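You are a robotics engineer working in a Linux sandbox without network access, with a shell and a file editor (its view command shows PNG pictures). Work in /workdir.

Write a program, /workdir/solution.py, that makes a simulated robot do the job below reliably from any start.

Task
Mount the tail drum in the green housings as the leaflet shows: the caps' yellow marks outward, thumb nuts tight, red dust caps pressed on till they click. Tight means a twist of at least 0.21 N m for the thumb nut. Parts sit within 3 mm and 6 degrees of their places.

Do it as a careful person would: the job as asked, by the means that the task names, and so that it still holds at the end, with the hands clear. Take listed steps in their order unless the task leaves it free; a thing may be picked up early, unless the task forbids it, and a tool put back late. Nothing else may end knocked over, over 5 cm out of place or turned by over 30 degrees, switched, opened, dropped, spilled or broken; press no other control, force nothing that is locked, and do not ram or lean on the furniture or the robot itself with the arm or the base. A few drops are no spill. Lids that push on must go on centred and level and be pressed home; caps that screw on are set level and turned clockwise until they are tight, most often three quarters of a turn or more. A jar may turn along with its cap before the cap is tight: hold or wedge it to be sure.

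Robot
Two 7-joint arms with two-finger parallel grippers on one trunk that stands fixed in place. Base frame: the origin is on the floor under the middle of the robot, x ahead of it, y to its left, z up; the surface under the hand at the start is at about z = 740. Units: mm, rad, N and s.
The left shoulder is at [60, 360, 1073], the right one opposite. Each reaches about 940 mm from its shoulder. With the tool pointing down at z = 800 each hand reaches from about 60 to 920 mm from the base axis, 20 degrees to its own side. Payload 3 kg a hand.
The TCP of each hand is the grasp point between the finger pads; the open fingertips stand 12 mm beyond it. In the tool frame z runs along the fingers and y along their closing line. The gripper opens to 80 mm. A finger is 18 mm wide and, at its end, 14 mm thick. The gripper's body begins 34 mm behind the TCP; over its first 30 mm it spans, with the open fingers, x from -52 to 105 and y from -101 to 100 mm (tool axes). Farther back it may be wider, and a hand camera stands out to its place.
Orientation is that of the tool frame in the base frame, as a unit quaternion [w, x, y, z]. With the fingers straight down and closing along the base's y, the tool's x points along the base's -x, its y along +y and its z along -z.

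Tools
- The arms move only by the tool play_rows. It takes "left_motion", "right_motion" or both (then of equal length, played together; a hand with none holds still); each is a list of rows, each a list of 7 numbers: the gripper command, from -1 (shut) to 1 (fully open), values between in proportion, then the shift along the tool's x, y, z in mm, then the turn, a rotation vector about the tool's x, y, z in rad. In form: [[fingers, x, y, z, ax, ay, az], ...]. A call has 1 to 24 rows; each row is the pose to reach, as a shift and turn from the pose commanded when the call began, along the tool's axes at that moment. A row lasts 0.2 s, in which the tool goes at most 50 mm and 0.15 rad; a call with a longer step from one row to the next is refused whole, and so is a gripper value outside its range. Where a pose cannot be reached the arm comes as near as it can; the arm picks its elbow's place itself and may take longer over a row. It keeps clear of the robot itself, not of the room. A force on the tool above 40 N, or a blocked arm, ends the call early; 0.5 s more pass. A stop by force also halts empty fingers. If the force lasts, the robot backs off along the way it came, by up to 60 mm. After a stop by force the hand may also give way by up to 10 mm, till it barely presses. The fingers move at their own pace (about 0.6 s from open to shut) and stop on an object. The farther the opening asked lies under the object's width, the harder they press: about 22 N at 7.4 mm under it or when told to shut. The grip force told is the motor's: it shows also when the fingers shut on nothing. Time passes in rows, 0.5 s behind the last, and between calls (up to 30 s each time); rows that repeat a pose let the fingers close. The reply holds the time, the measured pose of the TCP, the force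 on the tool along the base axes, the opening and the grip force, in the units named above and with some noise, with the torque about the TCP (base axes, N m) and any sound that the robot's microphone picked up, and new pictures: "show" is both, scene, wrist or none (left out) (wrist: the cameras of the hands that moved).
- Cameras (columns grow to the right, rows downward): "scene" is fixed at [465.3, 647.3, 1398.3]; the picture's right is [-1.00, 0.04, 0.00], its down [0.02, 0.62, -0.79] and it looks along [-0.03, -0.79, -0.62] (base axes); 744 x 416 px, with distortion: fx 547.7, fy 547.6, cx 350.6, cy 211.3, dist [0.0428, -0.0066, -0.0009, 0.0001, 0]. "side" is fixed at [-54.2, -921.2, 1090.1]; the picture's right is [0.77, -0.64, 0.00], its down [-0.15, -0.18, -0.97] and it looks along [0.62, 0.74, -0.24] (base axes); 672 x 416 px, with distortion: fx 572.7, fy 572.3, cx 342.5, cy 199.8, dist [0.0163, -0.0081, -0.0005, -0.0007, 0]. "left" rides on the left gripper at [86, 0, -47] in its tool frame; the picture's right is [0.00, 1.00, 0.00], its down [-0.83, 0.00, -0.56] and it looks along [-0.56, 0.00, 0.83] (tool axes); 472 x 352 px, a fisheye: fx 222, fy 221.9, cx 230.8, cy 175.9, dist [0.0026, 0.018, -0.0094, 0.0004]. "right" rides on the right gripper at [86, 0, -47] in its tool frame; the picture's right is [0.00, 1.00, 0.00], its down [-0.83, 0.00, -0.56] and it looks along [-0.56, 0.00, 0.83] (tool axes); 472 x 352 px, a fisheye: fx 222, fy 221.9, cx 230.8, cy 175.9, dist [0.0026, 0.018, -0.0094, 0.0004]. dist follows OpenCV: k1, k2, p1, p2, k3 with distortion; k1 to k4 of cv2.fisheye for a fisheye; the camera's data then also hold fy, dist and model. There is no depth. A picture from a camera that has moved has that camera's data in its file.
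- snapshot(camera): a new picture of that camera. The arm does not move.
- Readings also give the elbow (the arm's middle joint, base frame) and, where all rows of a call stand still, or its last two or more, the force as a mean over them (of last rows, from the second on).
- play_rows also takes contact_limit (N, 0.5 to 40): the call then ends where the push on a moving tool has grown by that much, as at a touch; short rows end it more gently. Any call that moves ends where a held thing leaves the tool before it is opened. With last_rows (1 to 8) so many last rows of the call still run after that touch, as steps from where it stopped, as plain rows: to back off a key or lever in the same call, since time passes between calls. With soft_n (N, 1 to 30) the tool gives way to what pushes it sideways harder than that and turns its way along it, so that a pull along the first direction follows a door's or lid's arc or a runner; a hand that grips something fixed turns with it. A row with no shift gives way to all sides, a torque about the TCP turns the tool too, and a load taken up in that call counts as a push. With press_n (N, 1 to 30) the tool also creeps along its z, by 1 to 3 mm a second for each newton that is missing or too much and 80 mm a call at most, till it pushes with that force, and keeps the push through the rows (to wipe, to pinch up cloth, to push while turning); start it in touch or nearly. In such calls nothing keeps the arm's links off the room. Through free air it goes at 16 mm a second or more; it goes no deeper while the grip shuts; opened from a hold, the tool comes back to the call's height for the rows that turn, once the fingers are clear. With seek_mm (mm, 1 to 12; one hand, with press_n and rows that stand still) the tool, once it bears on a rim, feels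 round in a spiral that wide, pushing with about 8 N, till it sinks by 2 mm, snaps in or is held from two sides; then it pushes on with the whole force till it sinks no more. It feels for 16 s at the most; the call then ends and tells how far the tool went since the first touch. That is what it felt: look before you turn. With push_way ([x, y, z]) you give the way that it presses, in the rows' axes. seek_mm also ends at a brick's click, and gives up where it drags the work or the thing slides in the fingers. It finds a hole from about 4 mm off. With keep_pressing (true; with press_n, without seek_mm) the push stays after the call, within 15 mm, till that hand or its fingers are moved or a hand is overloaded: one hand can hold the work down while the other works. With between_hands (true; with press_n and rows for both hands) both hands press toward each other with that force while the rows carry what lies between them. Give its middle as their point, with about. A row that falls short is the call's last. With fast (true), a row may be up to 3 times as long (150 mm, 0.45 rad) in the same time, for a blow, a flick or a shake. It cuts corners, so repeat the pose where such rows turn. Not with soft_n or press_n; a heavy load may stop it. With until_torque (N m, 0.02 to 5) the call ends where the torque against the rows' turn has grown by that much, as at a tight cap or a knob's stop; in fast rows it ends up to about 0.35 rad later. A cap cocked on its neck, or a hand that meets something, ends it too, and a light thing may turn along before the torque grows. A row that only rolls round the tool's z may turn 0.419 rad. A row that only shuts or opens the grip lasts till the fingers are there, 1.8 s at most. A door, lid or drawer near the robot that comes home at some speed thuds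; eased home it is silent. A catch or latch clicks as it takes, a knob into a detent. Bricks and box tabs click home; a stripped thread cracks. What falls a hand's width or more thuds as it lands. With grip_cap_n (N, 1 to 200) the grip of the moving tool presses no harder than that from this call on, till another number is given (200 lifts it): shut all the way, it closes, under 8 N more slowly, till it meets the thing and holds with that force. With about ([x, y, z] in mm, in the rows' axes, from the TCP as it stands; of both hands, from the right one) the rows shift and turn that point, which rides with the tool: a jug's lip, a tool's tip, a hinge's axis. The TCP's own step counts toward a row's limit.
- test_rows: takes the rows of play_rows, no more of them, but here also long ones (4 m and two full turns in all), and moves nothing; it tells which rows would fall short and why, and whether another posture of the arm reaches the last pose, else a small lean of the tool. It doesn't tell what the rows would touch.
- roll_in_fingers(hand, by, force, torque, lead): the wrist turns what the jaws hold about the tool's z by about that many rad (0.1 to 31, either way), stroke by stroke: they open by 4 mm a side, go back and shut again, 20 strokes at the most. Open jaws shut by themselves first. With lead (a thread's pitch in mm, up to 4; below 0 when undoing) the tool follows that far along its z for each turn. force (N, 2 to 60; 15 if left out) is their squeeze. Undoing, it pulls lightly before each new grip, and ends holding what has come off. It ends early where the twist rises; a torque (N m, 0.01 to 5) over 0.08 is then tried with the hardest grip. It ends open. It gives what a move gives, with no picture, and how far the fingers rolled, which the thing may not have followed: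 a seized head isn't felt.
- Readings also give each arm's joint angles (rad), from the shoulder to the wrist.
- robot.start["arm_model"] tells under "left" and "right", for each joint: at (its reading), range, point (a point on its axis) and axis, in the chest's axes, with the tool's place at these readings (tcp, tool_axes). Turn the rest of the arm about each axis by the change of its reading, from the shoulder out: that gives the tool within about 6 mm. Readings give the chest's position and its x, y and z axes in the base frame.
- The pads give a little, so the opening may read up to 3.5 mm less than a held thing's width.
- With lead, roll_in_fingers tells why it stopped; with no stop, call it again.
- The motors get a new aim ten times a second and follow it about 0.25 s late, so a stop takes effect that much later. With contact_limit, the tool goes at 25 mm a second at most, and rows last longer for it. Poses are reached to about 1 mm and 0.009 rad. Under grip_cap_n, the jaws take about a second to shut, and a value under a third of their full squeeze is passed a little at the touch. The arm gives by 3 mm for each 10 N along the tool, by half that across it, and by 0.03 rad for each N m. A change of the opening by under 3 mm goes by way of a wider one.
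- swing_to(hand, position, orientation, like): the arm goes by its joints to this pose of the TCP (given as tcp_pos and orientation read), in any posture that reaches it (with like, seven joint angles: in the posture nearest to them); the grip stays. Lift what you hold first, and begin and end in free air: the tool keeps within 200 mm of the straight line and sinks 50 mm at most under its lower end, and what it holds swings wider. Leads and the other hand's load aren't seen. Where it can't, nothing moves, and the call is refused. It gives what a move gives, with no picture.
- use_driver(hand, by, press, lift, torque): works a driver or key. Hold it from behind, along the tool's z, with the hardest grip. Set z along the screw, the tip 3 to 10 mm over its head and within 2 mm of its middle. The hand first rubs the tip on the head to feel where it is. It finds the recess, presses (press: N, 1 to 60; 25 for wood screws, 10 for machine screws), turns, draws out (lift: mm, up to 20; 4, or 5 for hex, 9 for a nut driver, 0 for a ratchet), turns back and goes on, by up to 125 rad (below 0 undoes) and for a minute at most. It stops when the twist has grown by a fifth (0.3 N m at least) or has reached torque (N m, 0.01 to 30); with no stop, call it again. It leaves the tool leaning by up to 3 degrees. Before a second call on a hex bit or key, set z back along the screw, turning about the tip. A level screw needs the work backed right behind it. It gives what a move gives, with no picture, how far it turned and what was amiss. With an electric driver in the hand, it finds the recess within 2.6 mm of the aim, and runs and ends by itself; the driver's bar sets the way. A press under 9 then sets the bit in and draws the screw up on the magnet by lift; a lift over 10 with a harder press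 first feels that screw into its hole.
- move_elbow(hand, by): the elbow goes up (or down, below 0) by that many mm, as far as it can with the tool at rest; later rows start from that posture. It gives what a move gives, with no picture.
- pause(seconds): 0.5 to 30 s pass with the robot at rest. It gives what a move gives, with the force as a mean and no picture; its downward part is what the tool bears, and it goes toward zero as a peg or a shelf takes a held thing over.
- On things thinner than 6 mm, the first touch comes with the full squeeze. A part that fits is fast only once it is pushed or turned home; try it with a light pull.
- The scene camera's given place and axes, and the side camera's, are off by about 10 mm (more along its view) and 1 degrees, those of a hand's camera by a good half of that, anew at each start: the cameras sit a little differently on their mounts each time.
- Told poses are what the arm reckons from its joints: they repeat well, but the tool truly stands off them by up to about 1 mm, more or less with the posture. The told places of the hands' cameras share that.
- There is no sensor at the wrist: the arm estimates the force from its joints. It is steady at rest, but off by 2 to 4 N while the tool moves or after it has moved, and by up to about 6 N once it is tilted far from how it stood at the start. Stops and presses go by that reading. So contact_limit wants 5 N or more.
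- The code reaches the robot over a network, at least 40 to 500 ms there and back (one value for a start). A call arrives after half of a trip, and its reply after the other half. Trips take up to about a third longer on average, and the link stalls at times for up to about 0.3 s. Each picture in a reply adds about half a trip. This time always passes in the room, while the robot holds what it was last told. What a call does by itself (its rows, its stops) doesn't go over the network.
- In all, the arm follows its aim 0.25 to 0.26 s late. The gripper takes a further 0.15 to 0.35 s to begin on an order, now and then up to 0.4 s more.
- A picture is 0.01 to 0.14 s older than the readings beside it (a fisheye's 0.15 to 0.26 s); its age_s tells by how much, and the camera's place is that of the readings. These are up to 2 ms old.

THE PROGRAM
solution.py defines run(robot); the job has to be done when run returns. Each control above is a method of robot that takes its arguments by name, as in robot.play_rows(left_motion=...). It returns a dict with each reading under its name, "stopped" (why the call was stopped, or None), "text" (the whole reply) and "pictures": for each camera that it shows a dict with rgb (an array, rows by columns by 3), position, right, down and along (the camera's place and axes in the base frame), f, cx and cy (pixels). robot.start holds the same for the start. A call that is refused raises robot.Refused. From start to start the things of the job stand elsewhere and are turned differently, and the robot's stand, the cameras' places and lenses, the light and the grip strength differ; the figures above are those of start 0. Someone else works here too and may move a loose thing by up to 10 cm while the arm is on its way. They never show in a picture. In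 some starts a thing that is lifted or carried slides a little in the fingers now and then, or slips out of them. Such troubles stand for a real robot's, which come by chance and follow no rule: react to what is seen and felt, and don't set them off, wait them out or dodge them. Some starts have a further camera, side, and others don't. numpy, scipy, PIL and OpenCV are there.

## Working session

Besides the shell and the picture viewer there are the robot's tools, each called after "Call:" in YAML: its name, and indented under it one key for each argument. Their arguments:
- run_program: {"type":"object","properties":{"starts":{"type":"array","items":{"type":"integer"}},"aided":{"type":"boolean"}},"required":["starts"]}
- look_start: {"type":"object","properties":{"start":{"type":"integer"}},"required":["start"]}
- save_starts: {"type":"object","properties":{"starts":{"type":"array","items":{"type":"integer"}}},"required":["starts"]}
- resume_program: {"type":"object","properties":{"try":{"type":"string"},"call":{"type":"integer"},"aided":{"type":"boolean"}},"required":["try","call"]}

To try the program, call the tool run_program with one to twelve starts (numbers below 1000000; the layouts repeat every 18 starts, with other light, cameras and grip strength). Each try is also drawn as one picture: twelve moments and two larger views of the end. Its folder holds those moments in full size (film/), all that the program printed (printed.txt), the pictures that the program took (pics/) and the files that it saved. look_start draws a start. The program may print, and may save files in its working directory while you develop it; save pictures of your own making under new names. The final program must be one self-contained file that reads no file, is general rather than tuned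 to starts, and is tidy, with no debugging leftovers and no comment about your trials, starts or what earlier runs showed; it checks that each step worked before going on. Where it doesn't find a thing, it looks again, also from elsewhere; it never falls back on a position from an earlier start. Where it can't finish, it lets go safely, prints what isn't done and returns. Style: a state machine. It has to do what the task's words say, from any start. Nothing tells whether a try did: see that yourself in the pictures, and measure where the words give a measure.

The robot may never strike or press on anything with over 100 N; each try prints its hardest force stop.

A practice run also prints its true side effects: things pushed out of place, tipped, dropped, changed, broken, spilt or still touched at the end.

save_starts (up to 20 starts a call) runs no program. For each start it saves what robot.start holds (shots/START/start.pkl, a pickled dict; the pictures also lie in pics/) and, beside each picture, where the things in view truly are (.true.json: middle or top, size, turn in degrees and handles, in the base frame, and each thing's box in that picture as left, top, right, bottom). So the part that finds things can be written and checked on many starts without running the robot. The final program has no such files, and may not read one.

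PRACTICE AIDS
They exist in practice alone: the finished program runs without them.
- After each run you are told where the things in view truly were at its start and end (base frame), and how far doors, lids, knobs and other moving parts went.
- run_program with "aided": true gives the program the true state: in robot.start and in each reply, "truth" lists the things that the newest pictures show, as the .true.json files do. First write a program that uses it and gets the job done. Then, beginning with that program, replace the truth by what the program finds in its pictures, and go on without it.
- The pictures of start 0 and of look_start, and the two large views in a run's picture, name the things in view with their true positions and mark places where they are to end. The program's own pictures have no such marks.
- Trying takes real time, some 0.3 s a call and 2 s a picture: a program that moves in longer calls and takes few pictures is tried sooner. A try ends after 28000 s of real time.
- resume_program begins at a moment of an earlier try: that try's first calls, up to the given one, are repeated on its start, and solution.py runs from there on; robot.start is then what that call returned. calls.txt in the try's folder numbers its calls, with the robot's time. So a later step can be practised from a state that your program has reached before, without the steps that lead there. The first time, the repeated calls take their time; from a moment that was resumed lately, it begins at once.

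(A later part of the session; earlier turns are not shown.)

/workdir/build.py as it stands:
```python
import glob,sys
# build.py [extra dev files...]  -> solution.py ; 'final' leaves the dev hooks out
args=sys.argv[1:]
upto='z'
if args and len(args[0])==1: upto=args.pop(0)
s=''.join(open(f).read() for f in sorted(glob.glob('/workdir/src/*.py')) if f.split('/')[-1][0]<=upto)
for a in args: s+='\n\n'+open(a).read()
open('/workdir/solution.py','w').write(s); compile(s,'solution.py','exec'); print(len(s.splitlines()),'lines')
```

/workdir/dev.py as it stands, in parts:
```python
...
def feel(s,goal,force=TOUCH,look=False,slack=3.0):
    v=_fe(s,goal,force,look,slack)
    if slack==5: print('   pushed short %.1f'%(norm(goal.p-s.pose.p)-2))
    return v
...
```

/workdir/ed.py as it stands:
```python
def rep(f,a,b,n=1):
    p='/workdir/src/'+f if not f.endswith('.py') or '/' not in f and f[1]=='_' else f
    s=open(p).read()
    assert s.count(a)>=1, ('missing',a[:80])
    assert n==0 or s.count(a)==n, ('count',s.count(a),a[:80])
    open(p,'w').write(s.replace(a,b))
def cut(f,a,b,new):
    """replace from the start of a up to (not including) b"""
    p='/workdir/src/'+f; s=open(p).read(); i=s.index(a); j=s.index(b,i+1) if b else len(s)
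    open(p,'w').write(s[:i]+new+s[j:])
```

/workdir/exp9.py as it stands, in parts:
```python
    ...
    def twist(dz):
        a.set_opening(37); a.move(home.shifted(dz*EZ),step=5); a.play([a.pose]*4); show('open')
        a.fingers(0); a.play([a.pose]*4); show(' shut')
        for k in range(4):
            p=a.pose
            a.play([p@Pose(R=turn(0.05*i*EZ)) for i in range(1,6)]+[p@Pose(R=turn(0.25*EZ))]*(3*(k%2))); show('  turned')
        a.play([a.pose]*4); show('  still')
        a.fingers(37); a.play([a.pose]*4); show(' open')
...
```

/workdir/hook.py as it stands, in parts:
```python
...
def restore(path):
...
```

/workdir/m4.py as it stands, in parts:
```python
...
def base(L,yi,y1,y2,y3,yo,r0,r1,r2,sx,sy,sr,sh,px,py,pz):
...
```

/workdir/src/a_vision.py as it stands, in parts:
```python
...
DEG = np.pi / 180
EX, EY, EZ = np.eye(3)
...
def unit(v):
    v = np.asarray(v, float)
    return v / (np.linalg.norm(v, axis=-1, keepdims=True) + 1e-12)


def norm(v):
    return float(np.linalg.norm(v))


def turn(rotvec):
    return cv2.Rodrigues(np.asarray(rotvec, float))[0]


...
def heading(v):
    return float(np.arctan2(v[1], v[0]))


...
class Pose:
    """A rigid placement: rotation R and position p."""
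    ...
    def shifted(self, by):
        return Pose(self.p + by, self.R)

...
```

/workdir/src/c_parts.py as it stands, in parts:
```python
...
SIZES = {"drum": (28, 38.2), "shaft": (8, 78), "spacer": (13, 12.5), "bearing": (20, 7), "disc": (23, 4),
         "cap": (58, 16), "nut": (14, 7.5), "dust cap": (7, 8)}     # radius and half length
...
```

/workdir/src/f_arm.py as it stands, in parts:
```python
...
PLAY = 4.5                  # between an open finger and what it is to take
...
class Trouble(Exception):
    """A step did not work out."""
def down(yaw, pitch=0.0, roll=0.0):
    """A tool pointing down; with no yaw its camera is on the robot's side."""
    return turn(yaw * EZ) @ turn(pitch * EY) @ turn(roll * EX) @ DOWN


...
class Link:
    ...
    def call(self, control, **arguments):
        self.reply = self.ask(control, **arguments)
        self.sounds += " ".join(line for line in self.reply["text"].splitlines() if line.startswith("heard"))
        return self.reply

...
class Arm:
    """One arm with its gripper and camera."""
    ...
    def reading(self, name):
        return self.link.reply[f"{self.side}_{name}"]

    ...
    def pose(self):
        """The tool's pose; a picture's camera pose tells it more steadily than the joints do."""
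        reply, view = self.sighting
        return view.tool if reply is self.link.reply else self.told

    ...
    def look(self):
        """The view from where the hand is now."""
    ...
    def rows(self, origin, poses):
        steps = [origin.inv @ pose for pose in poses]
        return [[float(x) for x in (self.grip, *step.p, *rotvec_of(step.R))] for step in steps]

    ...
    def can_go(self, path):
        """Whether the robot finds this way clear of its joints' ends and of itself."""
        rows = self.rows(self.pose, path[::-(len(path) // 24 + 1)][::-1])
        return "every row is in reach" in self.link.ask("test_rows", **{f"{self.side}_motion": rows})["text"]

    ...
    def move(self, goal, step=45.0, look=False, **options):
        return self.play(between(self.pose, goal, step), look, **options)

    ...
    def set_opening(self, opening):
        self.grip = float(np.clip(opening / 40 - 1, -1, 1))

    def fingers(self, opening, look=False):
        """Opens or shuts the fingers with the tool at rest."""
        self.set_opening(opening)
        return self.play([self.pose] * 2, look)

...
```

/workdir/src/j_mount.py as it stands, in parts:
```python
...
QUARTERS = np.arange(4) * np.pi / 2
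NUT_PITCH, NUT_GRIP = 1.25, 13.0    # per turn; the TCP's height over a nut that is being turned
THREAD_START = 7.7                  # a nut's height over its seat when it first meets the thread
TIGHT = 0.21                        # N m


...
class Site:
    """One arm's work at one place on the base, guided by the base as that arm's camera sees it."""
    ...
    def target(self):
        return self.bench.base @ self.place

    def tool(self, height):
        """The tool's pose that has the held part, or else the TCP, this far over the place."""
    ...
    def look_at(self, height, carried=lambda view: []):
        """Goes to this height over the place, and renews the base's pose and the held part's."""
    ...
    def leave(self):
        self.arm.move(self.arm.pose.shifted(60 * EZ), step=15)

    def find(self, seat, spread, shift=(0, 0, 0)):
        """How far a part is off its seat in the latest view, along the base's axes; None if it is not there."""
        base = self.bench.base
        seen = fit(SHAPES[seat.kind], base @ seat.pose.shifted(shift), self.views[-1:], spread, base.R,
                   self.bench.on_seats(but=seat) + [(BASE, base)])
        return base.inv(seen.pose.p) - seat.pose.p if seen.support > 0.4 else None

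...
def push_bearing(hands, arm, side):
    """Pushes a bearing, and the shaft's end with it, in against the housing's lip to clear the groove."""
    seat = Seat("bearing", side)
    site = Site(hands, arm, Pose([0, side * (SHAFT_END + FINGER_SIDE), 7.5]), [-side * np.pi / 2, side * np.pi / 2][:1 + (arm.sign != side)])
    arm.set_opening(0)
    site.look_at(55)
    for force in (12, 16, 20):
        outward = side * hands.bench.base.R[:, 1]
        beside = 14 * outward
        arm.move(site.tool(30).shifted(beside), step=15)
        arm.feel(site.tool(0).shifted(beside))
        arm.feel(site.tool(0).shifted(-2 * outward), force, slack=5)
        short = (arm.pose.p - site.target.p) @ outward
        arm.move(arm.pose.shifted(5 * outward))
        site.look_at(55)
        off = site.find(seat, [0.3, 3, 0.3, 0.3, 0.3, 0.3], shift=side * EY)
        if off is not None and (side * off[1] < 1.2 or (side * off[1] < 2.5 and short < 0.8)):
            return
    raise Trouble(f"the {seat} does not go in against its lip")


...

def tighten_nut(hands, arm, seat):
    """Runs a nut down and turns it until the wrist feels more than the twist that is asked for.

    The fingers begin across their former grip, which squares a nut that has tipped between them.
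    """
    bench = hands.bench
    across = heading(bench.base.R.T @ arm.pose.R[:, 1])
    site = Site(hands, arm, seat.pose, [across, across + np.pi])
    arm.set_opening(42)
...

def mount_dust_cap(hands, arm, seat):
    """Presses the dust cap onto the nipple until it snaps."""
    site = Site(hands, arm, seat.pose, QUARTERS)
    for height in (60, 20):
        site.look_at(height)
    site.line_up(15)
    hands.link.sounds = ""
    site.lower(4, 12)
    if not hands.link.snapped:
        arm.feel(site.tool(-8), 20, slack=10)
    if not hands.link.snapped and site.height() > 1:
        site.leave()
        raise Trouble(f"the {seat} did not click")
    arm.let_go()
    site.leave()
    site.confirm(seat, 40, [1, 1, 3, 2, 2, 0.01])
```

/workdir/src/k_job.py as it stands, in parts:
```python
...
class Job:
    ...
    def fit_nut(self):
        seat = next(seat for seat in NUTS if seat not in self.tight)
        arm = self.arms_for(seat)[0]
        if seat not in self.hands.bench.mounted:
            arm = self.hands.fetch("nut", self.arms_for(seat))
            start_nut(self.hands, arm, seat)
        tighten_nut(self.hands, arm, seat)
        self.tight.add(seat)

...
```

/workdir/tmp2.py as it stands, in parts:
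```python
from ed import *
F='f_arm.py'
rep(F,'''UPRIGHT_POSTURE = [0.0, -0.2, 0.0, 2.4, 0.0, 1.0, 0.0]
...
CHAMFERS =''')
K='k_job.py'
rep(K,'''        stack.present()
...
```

```bash
cd /workdir && cat ed.py && python - <<'E'
exec(open('/workdir/ed.py').read())
s=open('src/j_mount.py').read()
a=s.index('def tighten_nut'); b=s.index('def mount_dust_cap')
s=s[:a]+'''def run_nut_down(hands, arm, seat):
    """Spins a nut down its stud until the twist rises and it is seen on its seat.

    The fingers begin across their former grip, which squares a nut that has tipped between them.
    """
    bench = hands.bench
    across = heading(bench.base.R.T @ arm.pose.R[:, 1])
    site = Site(hands, arm, seat.pose, [across, across + np.pi])
    arm.set_opening(42)
    site.look_at(THREAD_START + SPINNING_GRIP + 12)

    def nut_offset(expected):
        site.views = [arm.look()]
        found = [site.find(seat, [1, 1, 2.5, 2, 2, 0.01], shift=height * EZ) for height in (THREAD_START, 3.5, 0)]
        return np.median([off for off in found if off is not None] or [expected * EZ], 0)

    def reach_round(off):
        centre = bench.base(seat.pose.p + off * [1, 1, 0]) + (SPINNING_GRIP + np.clip(off[2], 0, 4)) * EZ
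        arm.feel(Pose(centre, down(heading(-arm.pose.R[:, 0]))))

    off = nut_offset(THREAD_START)
    reach_round(off)
    arm.fingers(0)
    if arm.width < SIZES["nut"][0] + 6:
        bench.mounted.remove(seat)
        arm.fingers(42)
        raise Trouble(f"the {seat} is not on its stud")
    for _ in range(6):
        by = min(31, 2 * np.pi * max(off[2], 0) / NUT_PITCH + 4)
        reply = hands.link.call("roll_in_fingers", hand=arm.side, by=float(by), force=60, torque=TIGHT, lead=NUT_PITCH)
        arm.set_opening(2 * (SIZES["nut"][0] + PLAY))
        was, off = off, nut_offset(max(off[2] - 3.3, 0))
        if off[2] < 2 and (reply["stopped"] or was[2] < 0.8):
            site.leave()
            return
        reach_round(off)
    site.leave()
    raise Trouble(f"the {seat} does not run down")


def tighten_nut(hands, arm, seat):
    """Turns a seated nut until the wrist has felt more than the twist that is asked for in several strokes.

    The pads bear the most twist with the nut deep between them; there the cap leaves room only for short strokes.
    """
    site = Site(hands, arm, seat.pose, [0, np.pi])
    opening, felt = 2 * (SIZES["nut"][0] + PLAY), 0
    arm.set_opening(opening)
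    site.look_at(35)
    for _ in range(12):
        stroke = [site.tool(DEEP_GRIP) @ Pose(R=turn(angle * EZ)) for angle in (-STROKE / 2, 0, STROKE / 2)]
        arm.move(Pose(arm.pose.p, stroke[0].R))
        arm.feel(stroke[0])
        arm.fingers(0)
        arm.play([arm.pose @ stroke[0].inv @ tool for tool in stroke[1:]], until_torque=TIGHT + 0.02)
        felt += "torque" in (hands.link.reply["stopped"] or "")
        arm.fingers(opening)
        if felt == 3:
            break
    site.leave()
    if felt < 3:
        raise Trouble(f"the {seat} does not come tight")


'''+s[b:]
s=s.replace('''NUT_PITCH, NUT_GRIP = 1.25, 13.0    # per turn; the TCP's height over a nut that is being turned
THREAD_START = 7.7                  # a nut's height over its seat when it first meets the thread
TIGHT = 0.21                        # N m
''','''NUT_PITCH, STROKE = 1.25, 0.82
SPINNING_GRIP, DEEP_GRIP = 13.0, 7.5    # the TCP's heights over a nut that is being turned
THREAD_START = 7.7                      # a nut's height over its seat when it first meets the thread
TIGHT = 0.21                            # N m
''')
s=s.replace('''    for force in (12, 16, 20):
        outward = side * hands.bench.base.R[:, 1]
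        beside = 14 * outward
        arm.move(site.tool(30).shifted(beside), step=15)
        arm.feel(site.tool(0).shifted(beside))
        arm.feel(site.tool(0).shifted(-2 * outward), force, slack=5)
        short = (arm.pose.p - site.target.p) @ outward
''','''    for force, within in ((12, 1.0), (14, 1.8), (18, 2.5)):
        outward = side * hands.bench.base.R[:, 1]
        beside = 14 * outward
        arm.move(site.tool(30).shifted(beside), step=15)
        arm.feel(site.tool(0).shifted(beside))
        arm.feel(site.tool(0).shifted(-2 * outward), force, slack=5)
''')
s=s.replace("if off is not None and (side * off[1] < 1.2 or (side * off[1] < 2.5 and short < 0.8)):","if off is not None and side * off[1] < within:")
open('src/j_mount.py','w').write(s)
rep('k_job.py','''        tighten_nut(self.hands, arm, seat)''','''        run_nut_down(self.hands, arm, seat)
        tighten_nut(self.hands, arm, seat)''')
rep('f_arm.py','''        rows = self.rows(self.pose, path[::-(len(path) // 24 + 1)][::-1])
''','''        rows = np.array(self.rows(self.pose, path[::-(len(path) // 24 + 1)][::-1]))
        for before, spin in zip(rows[:, 4:], rows[1:, 4:]):
            if norm(spin - before) > np.pi:
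                spin -= 2 * np.pi * unit(spin)
''')
rep('f_arm.py','''**{f"{self.side}_motion": rows})["text"]''','''**{f"{self.side}_motion": rows.tolist()})["text"]''')
E
cat > exp11.py <<'E'
def main(robot):
    H,J,state=restore('/workdir/runs/027_start40/ck_355.pkl'); a=H.arms[0]; L=H.link
    _p=Arm.play
    def play(s,path,look=False,**o):
        v=_p(s,path,look,**o)
        if 'until_torque' in o:
            st=L.reply['stopped']; r=robot.snapshot(camera='left'); t=min([t for t in r['truth'] if 'nut' in t['name']],key=lambda t:norm(np.array(t['centre'][:2])-a.pose.p[:2]))
            print('stroke',o,bool(st),a.pose.p,'yaw %.1f'%(heading(-a.pose.R[:,0])/DEG),a.width,a.reading('grip_force'),'NUT',t['yaw'],t['centre'])
        return v
    Arm.play=play
    J.fit_nut()
    p=a.pose
    for thr in (0.23,0.2,0.17,0.14,0.11,0.08):
        a.move(p); a.fingers(30); a.play([a.pose@Pose(R=turn(k*0.41*EZ)) for k in (1,2)],until_torque=thr)
E
python build.py hook.py dev.py exp11.py
```

```text
def rep(f,a,b,n=1):
    p='/workdir/src/'+f if not f.endswith('.py') or '/' not in f and f[1]=='_' else f
    s=open(p).read()
    assert s.count(a)>=1, ('missing',a[:80])
    assert n==0 or s.count(a)==n, ('count',s.count(a),a[:80])
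    open(p,'w').write(s.replace(a,b))
def cut(f,a,b,new):
    """replace from the start of a up to (not including) b"""
    p='/workdir/src/'+f; s=open(p).read(); i=s.index(a); j=s.index(b,i+1) if b else len(s)
    open(p,'w').write(s[:i]+new+s[j:])
2324 lines
```

Call:
resume_program:
  try: "027_start40"
  call: 355
  aided: true

```text
start 40: the program ran to its end; ended at 1250 s after 109 calls; force stops 0; side effects: none; picture: runs/041_start40/film.png
truly, at the start (base frame, mm): tail drum middle [514.0, 255.0, 768.0], turned -93.0 degrees; drum shaft middle [400.0, -90.0, 768.0], turned -90.0 degrees; brass spacer middle [477.0, 114.0, 753.0], turned 161.0 degrees; ball bearing middle [423.0, 139.0, 760.0], turned 6.0 degrees; end disc middle [360.0, 156.0, 779.0], turned -118.0 degrees; housing cap middle [625.0, 191.0, 763.0], turned 121.0 degrees; brass spacer middle [357.0, -353.0, 753.0], turned 36.0 degrees; ball bearing middle [574.0, -281.0, 760.0], turned 101.0 degrees; end disc middle [429.0, -318.0, 780.0], turned -119.0 degrees; housing cap middle [585.0, -392.0, 763.0], turned -9.0 degrees; dust cap middle [463.0, -108.0, 748.0], turned 86.0 degrees; thumb nut middle [686.0, 289.0, 747.0], turned 75.0 degrees; thumb nut middle [334.0, 97.0, 747.0], turned 95.0 degrees; dust cap middle [738.0, -310.0, 748.0], turned 83.0 degrees; thumb nut middle [336.0, -245.0, 747.0], turned 12.0 degrees; thumb nut middle [661.0, -102.0, 747.0], turned -95.0 degrees
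truly, at the end (base frame, mm): tail drum middle [560.0, -30.0, 783.0], turned -90.0 degrees; drum shaft middle [560.0, -29.0, 783.0], turned 90.0 degrees; brass spacer middle [560.0, -81.0, 783.0], turned -90.0 degrees; ball bearing middle [560.0, -101.0, 784.0], turned -90.0 degrees; end disc middle [559.0, 53.0, 783.0], turned -90.0 degrees; housing cap middle [560.0, 45.0, 807.0], turned 90.0 degrees; brass spacer middle [559.0, 21.0, 783.0], turned -90.0 degrees; ball bearing middle [559.0, 41.0, 784.0], turned -90.0 degrees; end disc middle [560.0, -113.0, 784.0], turned -90.0 degrees; housing cap middle [559.0, -106.0, 807.0], turned -90.0 degrees; dust cap middle [463.0, -108.0, 748.0], turned 86.0 degrees; thumb nut middle [513.0, 46.0, 813.0], turned 10.0 degrees; thumb nut middle [605.0, 46.0, 813.0], turned 34.0 degrees; dust cap middle [738.0, -310.0, 748.0], turned 83.0 degrees; thumb nut middle [336.0, -245.0, 747.0], turned 12.0 degrees; thumb nut middle [661.0, -102.0, 747.0], turned -95.0 degrees
```

```bash
cd /workdir && d=$(ls -d runs/* | tail -1); echo $d; cut -c1-220 $d/printed.txt | grep -v "^ *$" | grep -v "TOUCH \["
```

```text
runs/041_start40
pick left nut cost 0.1 True [332.34  95.51 747.45] moved [-0.9  -0.06 -0.04] merit 0.54 w 27.4 [0.43 0.   8.82] t973
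   hold v2 nut  [0.43 0.   8.82] firm [-0.07 -0.23 -0.08] free [-0.3  -0.22  0.06] ax [ 0.08 -0.    0.  ] 0.74
   base v2 [558.3  -32.05 784.91] -0.03 0.70 1
   hold v3 nut  [0.43 0.   8.82] firm [-0.07 -0.29 -0.17] free [-0.21 -0.28 -0.11] ax [0.11 0.   0.  ] 0.77
   base v3 [558.44 -32.62 785.08] -0.02 0.72 2
   lowered nut 6.5
   base v4 [559.23 -31.92 784.46] 0.02 0.72 1
   find v4 left far nut [-0.97  1.17  7.08] 0.63
   find v4 left far nut [-0.6   1.25  6.72] 0.64
   find v4 left far nut None 0.30
   [374 t1061] roll_in_fingers  ['fingers rolled: 20.071', 'strokes: 7']
   find v5 left far nut [-0.36 -1.04  5.29] 0.43
   find v5 left far nut [-0.77  0.12  3.73] 0.69
   find v5 left far nut None 0.19
   [377 t1128] roll_in_fingers  ['fingers rolled: 15.708', 'strokes: 6']
   find v6 left far nut None 0.19
   find v6 left far nut [-1.    0.6   0.35] 0.74
   find v6 left far nut [-1.06  0.74  0.23] 0.73
   [380 t1156] roll_in_fingers the twist at the wrist rose to the torque asked for ['fingers rolled: 2.059', 'strokes: 3']
   find v7 left far nut None 0.22
   find v7 left far nut [-0.6   0.41  0.2 ] 0.71
   find v7 left far nut [-0.6   0.44  0.21] 0.73
   base v8 [558.51 -31.4  784.24] -0.05 0.74 1
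stroke {'until_torque': 0.22999999999999998} False [604.8  45.4 820.9] yaw -23.7 27.0 20.7 NUT 37.0 [605.0, 46.0, 813.0]
stroke {'until_torque': 0.22999999999999998} False [604.9  45.4 821.8] yaw -23.7 27.0 20.8 NUT 36.0 [605.0, 46.0, 813.0]
   [401 t1184] play_rows stopped in row 2 (left hand): the torque grew by the amount asked []
stroke {'until_torque': 0.22999999999999998} True [604.6  45.7 820.8] yaw -6.3 27.2 20.5 NUT 50.0 [605.0, 46.0, 813.0]
stroke {'until_torque': 0.22999999999999998} False [605.2  45.1 821.4] yaw -23.5 27.0 20.7 NUT 37.0 [605.0, 46.0, 813.0]
   [413 t1197] play_rows stopped in row 2 (left hand): the torque grew by the amount asked []
stroke {'until_torque': 0.22999999999999998} True [605.   45.5 820.9] yaw -3.6 27.4 20.5 NUT 36.0 [605.0, 46.0, 813.0]
stroke {'until_torque': 0.22999999999999998} False [605.4  45.2 821. ] yaw -23.4 27.2 21.4 NUT 35.0 [605.0, 46.0, 813.0]
stroke {'until_torque': 0.22999999999999998} False [605.3  45.4 821.1] yaw -23.7 27.2 20.6 NUT 34.0 [605.0, 46.0, 813.0]
stroke {'until_torque': 0.22999999999999998} False [604.8  45.8 821.3] yaw -23.8 27.2 20.7 NUT 34.0 [605.0, 46.0, 813.0]
   [437 t1223] play_rows stopped in row 2 (left hand): the torque grew by the amount asked []
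stroke {'until_torque': 0.22999999999999998} True [603.5  45.2 821.5] yaw 19.0 27.0 20.8 NUT 34.0 [605.0, 46.0, 813.0]
stroke {'until_torque': 0.23} False [603.7  45.7 882.1] yaw -28.5 30.0 0.0 NUT 34.0 [605.0, 46.0, 813.0]
stroke {'until_torque': 0.2} False [602.9  45.  880.5] yaw -28.2 30.0 0.0 NUT 34.0 [605.0, 46.0, 813.0]
stroke {'until_torque': 0.17} False [604.6  45.7 882.3] yaw -28.0 30.0 0.1 NUT 34.0 [605.0, 46.0, 813.0]
stroke {'until_torque': 0.14} False [603.7  46.4 881.4] yaw -28.0 30.0 0.1 NUT 34.0 [605.0, 46.0, 813.0]
stroke {'until_torque': 0.11} False [603.   44.9 881.4] yaw -28.2 30.0 0.1 NUT 34.0 [605.0, 46.0, 813.0]
stroke {'until_torque': 0.08} False [604.1  46.4 881.2] yaw -27.9 30.0 0.0 NUT 34.0 [605.0, 46.0, 813.0]
```

```bash
cd /workdir && python - <<'E'
exec(open('/workdir/ed.py').read())
cut('j_mount.py','def tighten_nut','def mount_dust_cap','''def tighten_nut(hands, arm, seat):
    """Turns a seated nut until the wrist feels the twist that is asked for, and then as tight as the pads can.

    They bear the most in a quick turn with the nut deep between them, where the cap leaves room only for short
    strokes. A stroke that is stopped by the twist swings back a little, so the last ones run out gently.
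    """
    site = Site(hands, arm, seat.pose, [0, np.pi])
    opening = 2 * (SIZES["nut"][0] + PLAY)
    arm.set_opening(opening)
    site.look_at(35)

    def stroke(**options):
        start = site.tool(DEEP_GRIP) @ Pose(R=turn(-STROKE[-1] / 2 * EZ))
        arm.move(Pose(arm.pose.p, start.R))
        arm.feel(start)
        arm.fingers(0)
        arm.play([arm.pose @ Pose(R=turn(angle * EZ)) for angle in STROKE], **options)
        stopped = hands.link.reply["stopped"] or ""
        arm.fingers(opening)
        return "torque" in stopped

    felt = next((twist for twist in [TIGHT + 0.01] * 8 + [0.85 * TIGHT, 0.7 * TIGHT] if stroke(until_torque=twist)), 0)
    for _ in range(6 if felt else 0):
        stroke()
    site.leave()
    if not felt:
        raise Trouble(f"the {seat} does not come tight")
    if felt < TIGHT:
        print(f"The fingers slip on the {seat} at about {felt:.2f} N m; it is as tight as they can turn it.")


''')
rep('j_mount.py','''NUT_PITCH, STROKE = 1.25, 0.82
''','''NUT_PITCH = 1.25
STROKE = [0.38, 0.72, *np.linspace(0.8, 0.9, 10)]
''')
s=open('exp11.py').read()
s=s.replace("if 'until_torque' in o:","if len(path)==12 and s.width<30:").replace("ck_355","ck_355")
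s=s[:s.index("    p=a.pose\n    for thr")]
s=s.replace("    Arm.play=play\n","    Arm.play=play\n    _t=tighten_nut\n    def tn(*k):\n        r=robot.snapshot(camera='left'); print([(t['yaw'],t['centre']) for t in r['truth'] if 'nut' in t['name'] and t['centre'][2]>800]); _t(*k)\n    globals()['tighten_nut']=tn\n")
open('exp11.py','w').write(s)
E
python build.py hook.py dev.py exp11.py
```

```text
2333 lines
```

Call:
resume_program:
  try: "027_start40"
  call: 355
  aided: true

```text
start 40: the program ran to its end; ended at 1281 s after 91 calls; force stops 0; side effects: none; picture: runs/042_start40/film.png
truly, at the start (base frame, mm): tail drum middle [514.0, 255.0, 768.0], turned -93.0 degrees; drum shaft middle [400.0, -90.0, 768.0], turned -90.0 degrees; brass spacer middle [477.0, 114.0, 753.0], turned 161.0 degrees; ball bearing middle [423.0, 139.0, 760.0], turned 6.0 degrees; end disc middle [360.0, 156.0, 779.0], turned -118.0 degrees; housing cap middle [625.0, 191.0, 763.0], turned 121.0 degrees; brass spacer middle [357.0, -353.0, 753.0], turned 36.0 degrees; ball bearing middle [574.0, -281.0, 760.0], turned 101.0 degrees; end disc middle [429.0, -318.0, 780.0], turned -119.0 degrees; housing cap middle [585.0, -392.0, 763.0], turned -9.0 degrees; dust cap middle [463.0, -108.0, 748.0], turned 86.0 degrees; thumb nut middle [686.0, 289.0, 747.0], turned 75.0 degrees; thumb nut middle [334.0, 97.0, 747.0], turned 95.0 degrees; dust cap middle [738.0, -310.0, 748.0], turned 83.0 degrees; thumb nut middle [336.0, -245.0, 747.0], turned 12.0 degrees; thumb nut middle [661.0, -102.0, 747.0], turned -95.0 degrees
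truly, at the end (base frame, mm): tail drum middle [559.0, -30.0, 783.0], turned -90.0 degrees; end disc middle [559.0, 53.0, 783.0], turned -90.0 degrees; housing cap middle [560.0, 46.0, 807.0], turned 90.0 degrees; brass spacer middle [559.0, 21.0, 783.0], turned -90.0 degrees; end disc middle [560.0, -113.0, 784.0], turned -90.0 degrees; housing cap middle [560.0, -106.0, 807.0], turned -90.0 degrees; dust cap middle [463.0, -108.0, 748.0], turned 86.0 degrees; thumb nut middle [513.0, 46.0, 813.0], turned 10.0 degrees; thumb nut middle [605.0, 47.0, 813.0], turned 141.0 degrees; dust cap middle [738.0, -310.0, 748.0], turned 83.0 degrees; thumb nut middle [336.0, -245.0, 747.0], turned 12.0 degrees; thumb nut middle [661.0, -102.0, 747.0], turned -95.0 degrees; bearing bed middle [559.0, -30.0, 781.0], turned -90.0 degrees; leaflet middle [845.0, -25.0, 873.0], turned -82.0 degrees; drum cradle middle [399.0, -30.0, 755.0], turned -90.0 degrees; steel roller middle [402.0, -545.0, 775.0], turned 0.0 degrees
```

```bash
cd /workdir && d=$(ls -d runs/* | tail -1); echo $d; cut -c1-220 $d/printed.txt | grep -v "^ *$" | grep -v "TOUCH \[\|find v\|hold v"
```

```text
runs/042_start40
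pick left nut cost 0.1 True [333.23  95.5  747.48] moved [-0.01 -0.07 -0.01] merit 0.50 w 27.2 [0.1  0.   8.63] t972
   base v2 [558.46 -32.   784.68] -0.07 0.72 1
   base v3 [558.67 -32.65 784.77] -0.01 0.73 2
   lowered nut 7.4
   base v4 [558.92 -32.   784.49] -0.10 0.71 1
   [374 t1060] roll_in_fingers  ['fingers rolled: 20.071', 'strokes: 7']
   [377 t1128] roll_in_fingers  ['fingers rolled: 15.708', 'strokes: 6']
   [380 t1179] roll_in_fingers the twist at the wrist rose to the torque asked for ['fingers rolled: 6.58', 'strokes: 5']
[(10.0, [513.0, 46.0, 813.0]), (147.0, [605.0, 46.0, 813.0])]
   base v8 [558.15 -31.41 783.32] 0.04 0.77 1
stroke {'until_torque': 0.22} False [604.7  45.4 820.1] yaw -25.8 27.2 21.3 NUT 145.0 [605.0, 46.0, 813.0]
stroke {'until_torque': 0.22} False [604.8  45.3 820.9] yaw -25.7 27.2 20.4 NUT 144.0 [605.0, 46.0, 813.0]
stroke {'until_torque': 0.22} False [604.5  45.4 820.7] yaw -25.9 27.0 21.2 NUT 143.0 [605.0, 46.0, 813.0]
stroke {'until_torque': 0.22} False [604.9  45.2 820.7] yaw -25.7 27.0 21.4 NUT 143.0 [605.0, 46.0, 813.0]
stroke {'until_torque': 0.22} False [604.6  45.4 821. ] yaw -25.8 27.0 20.7 NUT 142.0 [605.0, 46.0, 813.0]
stroke {'until_torque': 0.22} False [604.2  46.  820.9] yaw -25.8 27.0 21.1 NUT 142.0 [605.0, 46.0, 813.0]
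stroke {'until_torque': 0.22} False [604.6  45.6 820.9] yaw -25.5 27.0 20.9 NUT 142.0 [605.0, 47.0, 813.0]
stroke {'until_torque': 0.22} False [604.1  45.8 820.1] yaw -25.8 27.2 20.2 NUT 141.0 [605.0, 47.0, 813.0]
stroke {'until_torque': 0.1785} False [604.9  45.6 820.7] yaw -25.7 27.0 21.4 NUT 141.0 [605.0, 47.0, 813.0]
stroke {'until_torque': 0.147} False [604.6  45.8 820.8] yaw -25.7 27.0 21.4 NUT 141.0 [605.0, 47.0, 813.0]
Traceback (most recent call last):
  File "solution.py", line 2259, in run
    try: globals().get('main',_run)(LOG['robot'])
         ~~~~~~~~~~~~~~~~~~~~~~~~~~^^^^^^^^^^^^^^
  File "solution.py", line 2333, in main
    J.fit_nut()
    ~~~~~~~~~^^
  File "solution.py", line 2137, in fit_nut
    tighten_nut(self.hands, arm, seat)
    ~~~~~~~~~~~^^^^^^^^^^^^^^^^^^^^^^^
  File "solution.py", line 2331, in tn
    r=robot.snapshot(camera='left'); print([(t['yaw'],t['centre']) for t in r['truth'] if 'nut' in t['name'] and t['centre'][2]>800]); _t(*k)
                                                                                                                                       ~~^^^^
  File "solution.py", line 1962, in tighten_nut
    raise Trouble(f"the {seat} does not come tight")
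<run_path>.Trouble: the left far nut does not come tight
```

```bash
cd /workdir && python - <<'E'
exec(open('/workdir/ed.py').read())
cut('j_mount.py','    for _ in range(6):\n        by = min(31','def mount_dust_cap','''    for twist in [TIGHT + 0.01] * 5 + [TIGHT] * 2 + [0.85 * TIGHT, 0.7 * TIGHT]:
        by = min(31, 2 * np.pi * max(off[2], 0) / NUT_PITCH + 4)
        reply = hands.link.call("roll_in_fingers", hand=arm.side, by=float(by), force=60, torque=twist, lead=NUT_PITCH)
        arm.set_opening(NUT_OPENING)
        off = nut_offset(max(off[2] - 3.3, 0))
        if "torque asked" in (reply["stopped"] or "") and off[2] < 2:
            site.leave()
            return twist
        reach_round(off)
    site.leave()
    raise Trouble(f"the {seat} does not come tight")


def cinch_nut(hands, arm, seat):
    """Turns a tight nut on as far as the pads can, for a margin.

    They bear the most in a quick turn with the nut deep between them, where the cap leaves room only for short strokes.
    """
    site = Site(hands, arm, seat.pose, [0, np.pi])
    arm.set_opening(NUT_OPENING)
    site.look_at(35)
    start = site.tool(DEEP_GRIP) @ Pose(R=turn(-STROKE[-1] / 2 * EZ))
    for _ in range(8):
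        arm.move(Pose(arm.pose.p, start.R))
        arm.feel(start)
        arm.fingers(0)
        if abs(arm.width - 2 * SIZES["nut"][0]) > 3:
            arm.fingers(NUT_OPENING)
            raise Trouble(f"the fingers do not close round the {seat}")
        arm.play([arm.pose @ Pose(R=turn(angle * EZ)) for angle in STROKE])
        arm.fingers(NUT_OPENING)
    site.leave()


''')
rep('j_mount.py','''def run_nut_down(hands, arm, seat):
    """Spins a nut down its stud until the twist rises and it is seen on its seat.
''','''def tighten_nut(hands, arm, seat):
    """Spins a nut down its stud until it is seen on its seat and the wrist feels the twist; gives that twist.
''')
rep('j_mount.py','''NUT_PITCH = 1.25
STROKE = [0.38, 0.72, *np.linspace(0.8, 0.9, 10)]
''','''NUT_PITCH, NUT_OPENING = 1.25, 2 * (SIZES["nut"][0] + PLAY)
STROKE = [0.38, 0.72, *np.linspace(0.8, 0.9, 10)]   # it runs out gently, since a swing back would undo the nut
''')
rep('k_job.py','''        run_nut_down(self.hands, arm, seat)
        tighten_nut(self.hands, arm, seat)''','''        twist = tighten_nut(self.hands, arm, seat)
        cinch_nut(self.hands, arm, seat)
        if twist < TIGHT:
            print(f"The fingers slip on the {seat} at about {twist:.2f} N m; it is as tight as they can turn it.")''')
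E
sed -n 1,205p src/a_vision.py
```

```text
"""Mounts the conveyor tail drum in its housings with two arms and the hand cameras."""
import itertools
import re
from contextlib import suppress
from dataclasses import dataclass
from enum import Enum
from functools import cached_property, lru_cache

import cv2
import numpy as np
from scipy import ndimage
from scipy.optimize import least_squares
from scipy.spatial import cKDTree
from scipy.spatial.transform import Rotation

DEG = np.pi / 180
EX, EY, EZ = np.eye(3)
HANDS = ("left", "right")
BENCH = 740.0


# ---------------------------------------------------------------- geometry

def unit(v):
    v = np.asarray(v, float)
    return v / (np.linalg.norm(v, axis=-1, keepdims=True) + 1e-12)


def norm(v):
    return float(np.linalg.norm(v))


def turn(rotvec):
    return cv2.Rodrigues(np.asarray(rotvec, float))[0]


def rotvec_of(matrix):
    return Rotation.from_matrix(matrix).as_rotvec()


def ramp(value, zero, one):
    return np.clip((value - zero) / (one - zero), 0, 1)


def wrap(angle):
    return (angle + np.pi) % (2 * np.pi) - np.pi


def heading(v):
    return float(np.arctan2(v[1], v[0]))


def level(angle):
    return np.array([np.cos(angle), np.sin(angle), 0.0])


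def turn_between(a, b):
    """The smallest rotation that takes direction a to direction b."""
    axis = np.cross(a, b)
    return turn(unit(axis) * np.arctan2(norm(axis), np.dot(a, b)))


class Pose:
    """A rigid placement: rotation R and position p."""

    def __init__(self, p=(0, 0, 0), R=np.eye(3)):
        self.p, self.R = np.array(p, float), np.array(R, float)

    def __matmul__(self, other):
        return Pose(self.p + self.R @ other.p, self.R @ other.R)

    def __call__(self, points):
        return np.asarray(points, float) @ self.R.T + self.p

    @property
    def inv(self):
        return Pose(-self.R.T @ self.p, self.R.T)

    @property
    def axis(self):
        return self.R[:, 2]

    def shifted(self, by):
        return Pose(self.p + by, self.R)

    def nudged(self, step):
        """Shifted by step[:3] and turned by step[3:] about its own origin (outer axes)."""
        return Pose(self.p + step[:3], turn(step[3:]) @ self.R)

    def near(self, other, millimetres, degrees):
        return norm(self.p - other.p) < millimetres and norm(rotvec_of(self.R @ other.R.T)) < degrees * DEG

    @staticmethod
    def along(p, axis):
        """The pose with its z along the axis and its x level."""
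        z = unit(axis)
        x = unit(np.cross(EZ, z)) if abs(z[2]) < 0.99 else unit(np.cross(EY, z))
        return Pose(p, np.column_stack([x, np.cross(z, x), z]))


# ---------------------------------------------------------------- pictures

class View:
    """A fisheye picture of a hand camera, with the poses of the camera and of its tool."""

    def __init__(self, picture):
        self.rgb = np.asarray(picture["rgb"], np.float32)
        u, _, vt = np.linalg.svd(np.array([picture[k] for k in ("right", "down", "along")]).T)
        self.told = self.pose = Pose(picture["position"], u @ vt)
        self.focal = np.array([picture["f"], picture["fy"]])
        self.centre = np.array([picture["cx"], picture["cy"]])
        self.dist = np.array(picture["dist"], float)
        self.tool = None
        self.screens = []

    @cached_property
    def opponent(self):
        """Brightness and two colour differences, in which edges are sought."""
        mix = np.array([[0.3, 0.5, 0.2], [1.5, -1.5, 0], [0.6, 0.6, -1.2]], np.float32)
        return cv2.GaussianBlur(self.rgb, (0, 0), 0.6) @ mix.T

    @cached_property
    def tints(self):
        """How well each pixel matches each material, judged against the bench's own colour."""
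        log = np.log(cv2.GaussianBlur(self.rgb, (0, 0), 0.7) + 6)
        tone = np.stack([log[..., 0] - log[..., 1], log[..., 1] - log[..., 2], log[..., 1]], -1)
        wood = np.array([0.24, 0.39, 4.84], np.float32)
        for width in (0.14, 0.08):
            near = (np.abs(tone - wood) < [width, 1.4 * width, 1]).all(-1)
            if near.mean() > 0.03:
                wood = np.median(tone[near], 0)
        red, yellow, light = np.moveaxis(tone - wood, -1, 0)
        grey = ramp(np.hypot(red + 0.2, yellow + 0.33), 0.24, 0.13)
        glare = ramp(self.rgb[..., :2].min(-1), 225, 245)
        return {
            "wood": ramp(np.hypot(red, 0.7 * (yellow - 0.02)), 0.17, 0.09),
            "brass": np.maximum(ramp(yellow - 1.3 * red, 0.1, 0.24) * ramp(red, -0.3, -0.2), 0.8 * glare),
            "grey": grey,
            "black": grey * ramp(light, -0.15, -0.45),
            "steel": np.maximum(grey, ramp(red, 0.1, 0.2) * ramp(red - yellow, 0.55, 0.35) * ramp(yellow - 1.3 * red, 0.1, 0)),
            "green": ramp(red, -0.27, -0.38) * ramp(yellow, -0.55, -0.42),
            "blue": ramp(yellow, -0.45, -0.62) * ramp(red, -0.18, -0.3),
            "red": ramp(red, 0.25, 0.45) * ramp(red - yellow, 0.3, 0.5),
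        }

    def shows(self, points):
        """Which points are in the picture and not behind the hand."""
        flat = points.reshape(-1, 3)
        shown = self.inside(self.project(flat))
        for shape, place in self.screens:
            shown[shown] = ~shape.blocks(place.inv(self.pose.p), place.inv(flat[shown]), shrink=-0.8)
        return shown.reshape(points.shape[:-1])

    @cached_property
    def clear(self):
        """A map that is 1 where the picture shows the room and not the hand."""
        rows, columns = self.rgb.shape[:2]
        pixels = np.stack(np.meshgrid(np.arange(0.5, columns, 2), np.arange(0.5, rows, 2)), -1)
        return cv2.resize(self.shows(self.pose(self.rays(pixels) * 200)).astype(np.float32), (columns, rows))

    @cached_property
    def bare_wood(self):
        return self.tints["wood"] * self.clear

    def _stretch(self, angle):
        a, k = angle * angle, self.dist
        return 1 + a * (k[0] + a * (k[1] + a * (k[2] + a * k[3])))

    def project(self, points):
        q = (np.asarray(points, float) - self.pose.p) @ self.pose.R
        radius = np.hypot(q[..., 0], q[..., 1]) + 1e-9
        angle = np.minimum(np.arctan2(radius, q[..., 2]), 1.45)
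        return q[..., :2] * (angle * self._stretch(angle) / radius)[..., None] * self.focal + self.centre

    def rays(self, pixels):
        """Unit rays in the camera's own axes."""
        m = (np.asarray(pixels, float) - self.centre) / self.focal
        radius = np.linalg.norm(m, axis=-1) + 1e-12
        angle = radius
        for _ in range(5):
            angle = radius / self._stretch(angle)
        return np.concatenate([m * (np.sin(angle) / radius)[..., None], np.cos(angle)[..., None]], -1)

    def inside(self, pixels, margin=3):
        rows, columns = self.rgb.shape[:2]
        u, v = pixels[..., 0], pixels[..., 1]
        return ((u > margin) & (u < columns - 1 - margin) & (v > margin) & (v < rows - 1 - margin)
                & (np.hypot(u - self.centre[0], v - self.centre[1]) < 1.03 * self.focal[0] - margin))


def sample(image, pixels, how=cv2.INTER_LINEAR):
    """The image's values at pixel positions of any shape."""
    shape = pixels.shape[:-1]
    flat = pixels.reshape(-1, 2).astype(np.float32)
    width = 256
    padded = np.zeros((-(-max(len(flat), 1) // width) * width, 2), np.float32)
    padded[:len(flat)] = flat
    values = cv2.remap(image, padded.reshape(-1, width, 2), None, how, borderMode=cv2.BORDER_REPLICATE)
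    return values.reshape(-1, *image.shape[2:])[:len(flat)].reshape(*shape, *image.shape[2:])


def on_plane(camera, rays, height):
    """Where rays (in the camera's axes) meet the level plane at this height."""
    way = rays @ camera.R.T
    return camera.p + way * ((height - camera.p[2]) / np.minimum(way[..., 2], -1e-3))[..., None]
```

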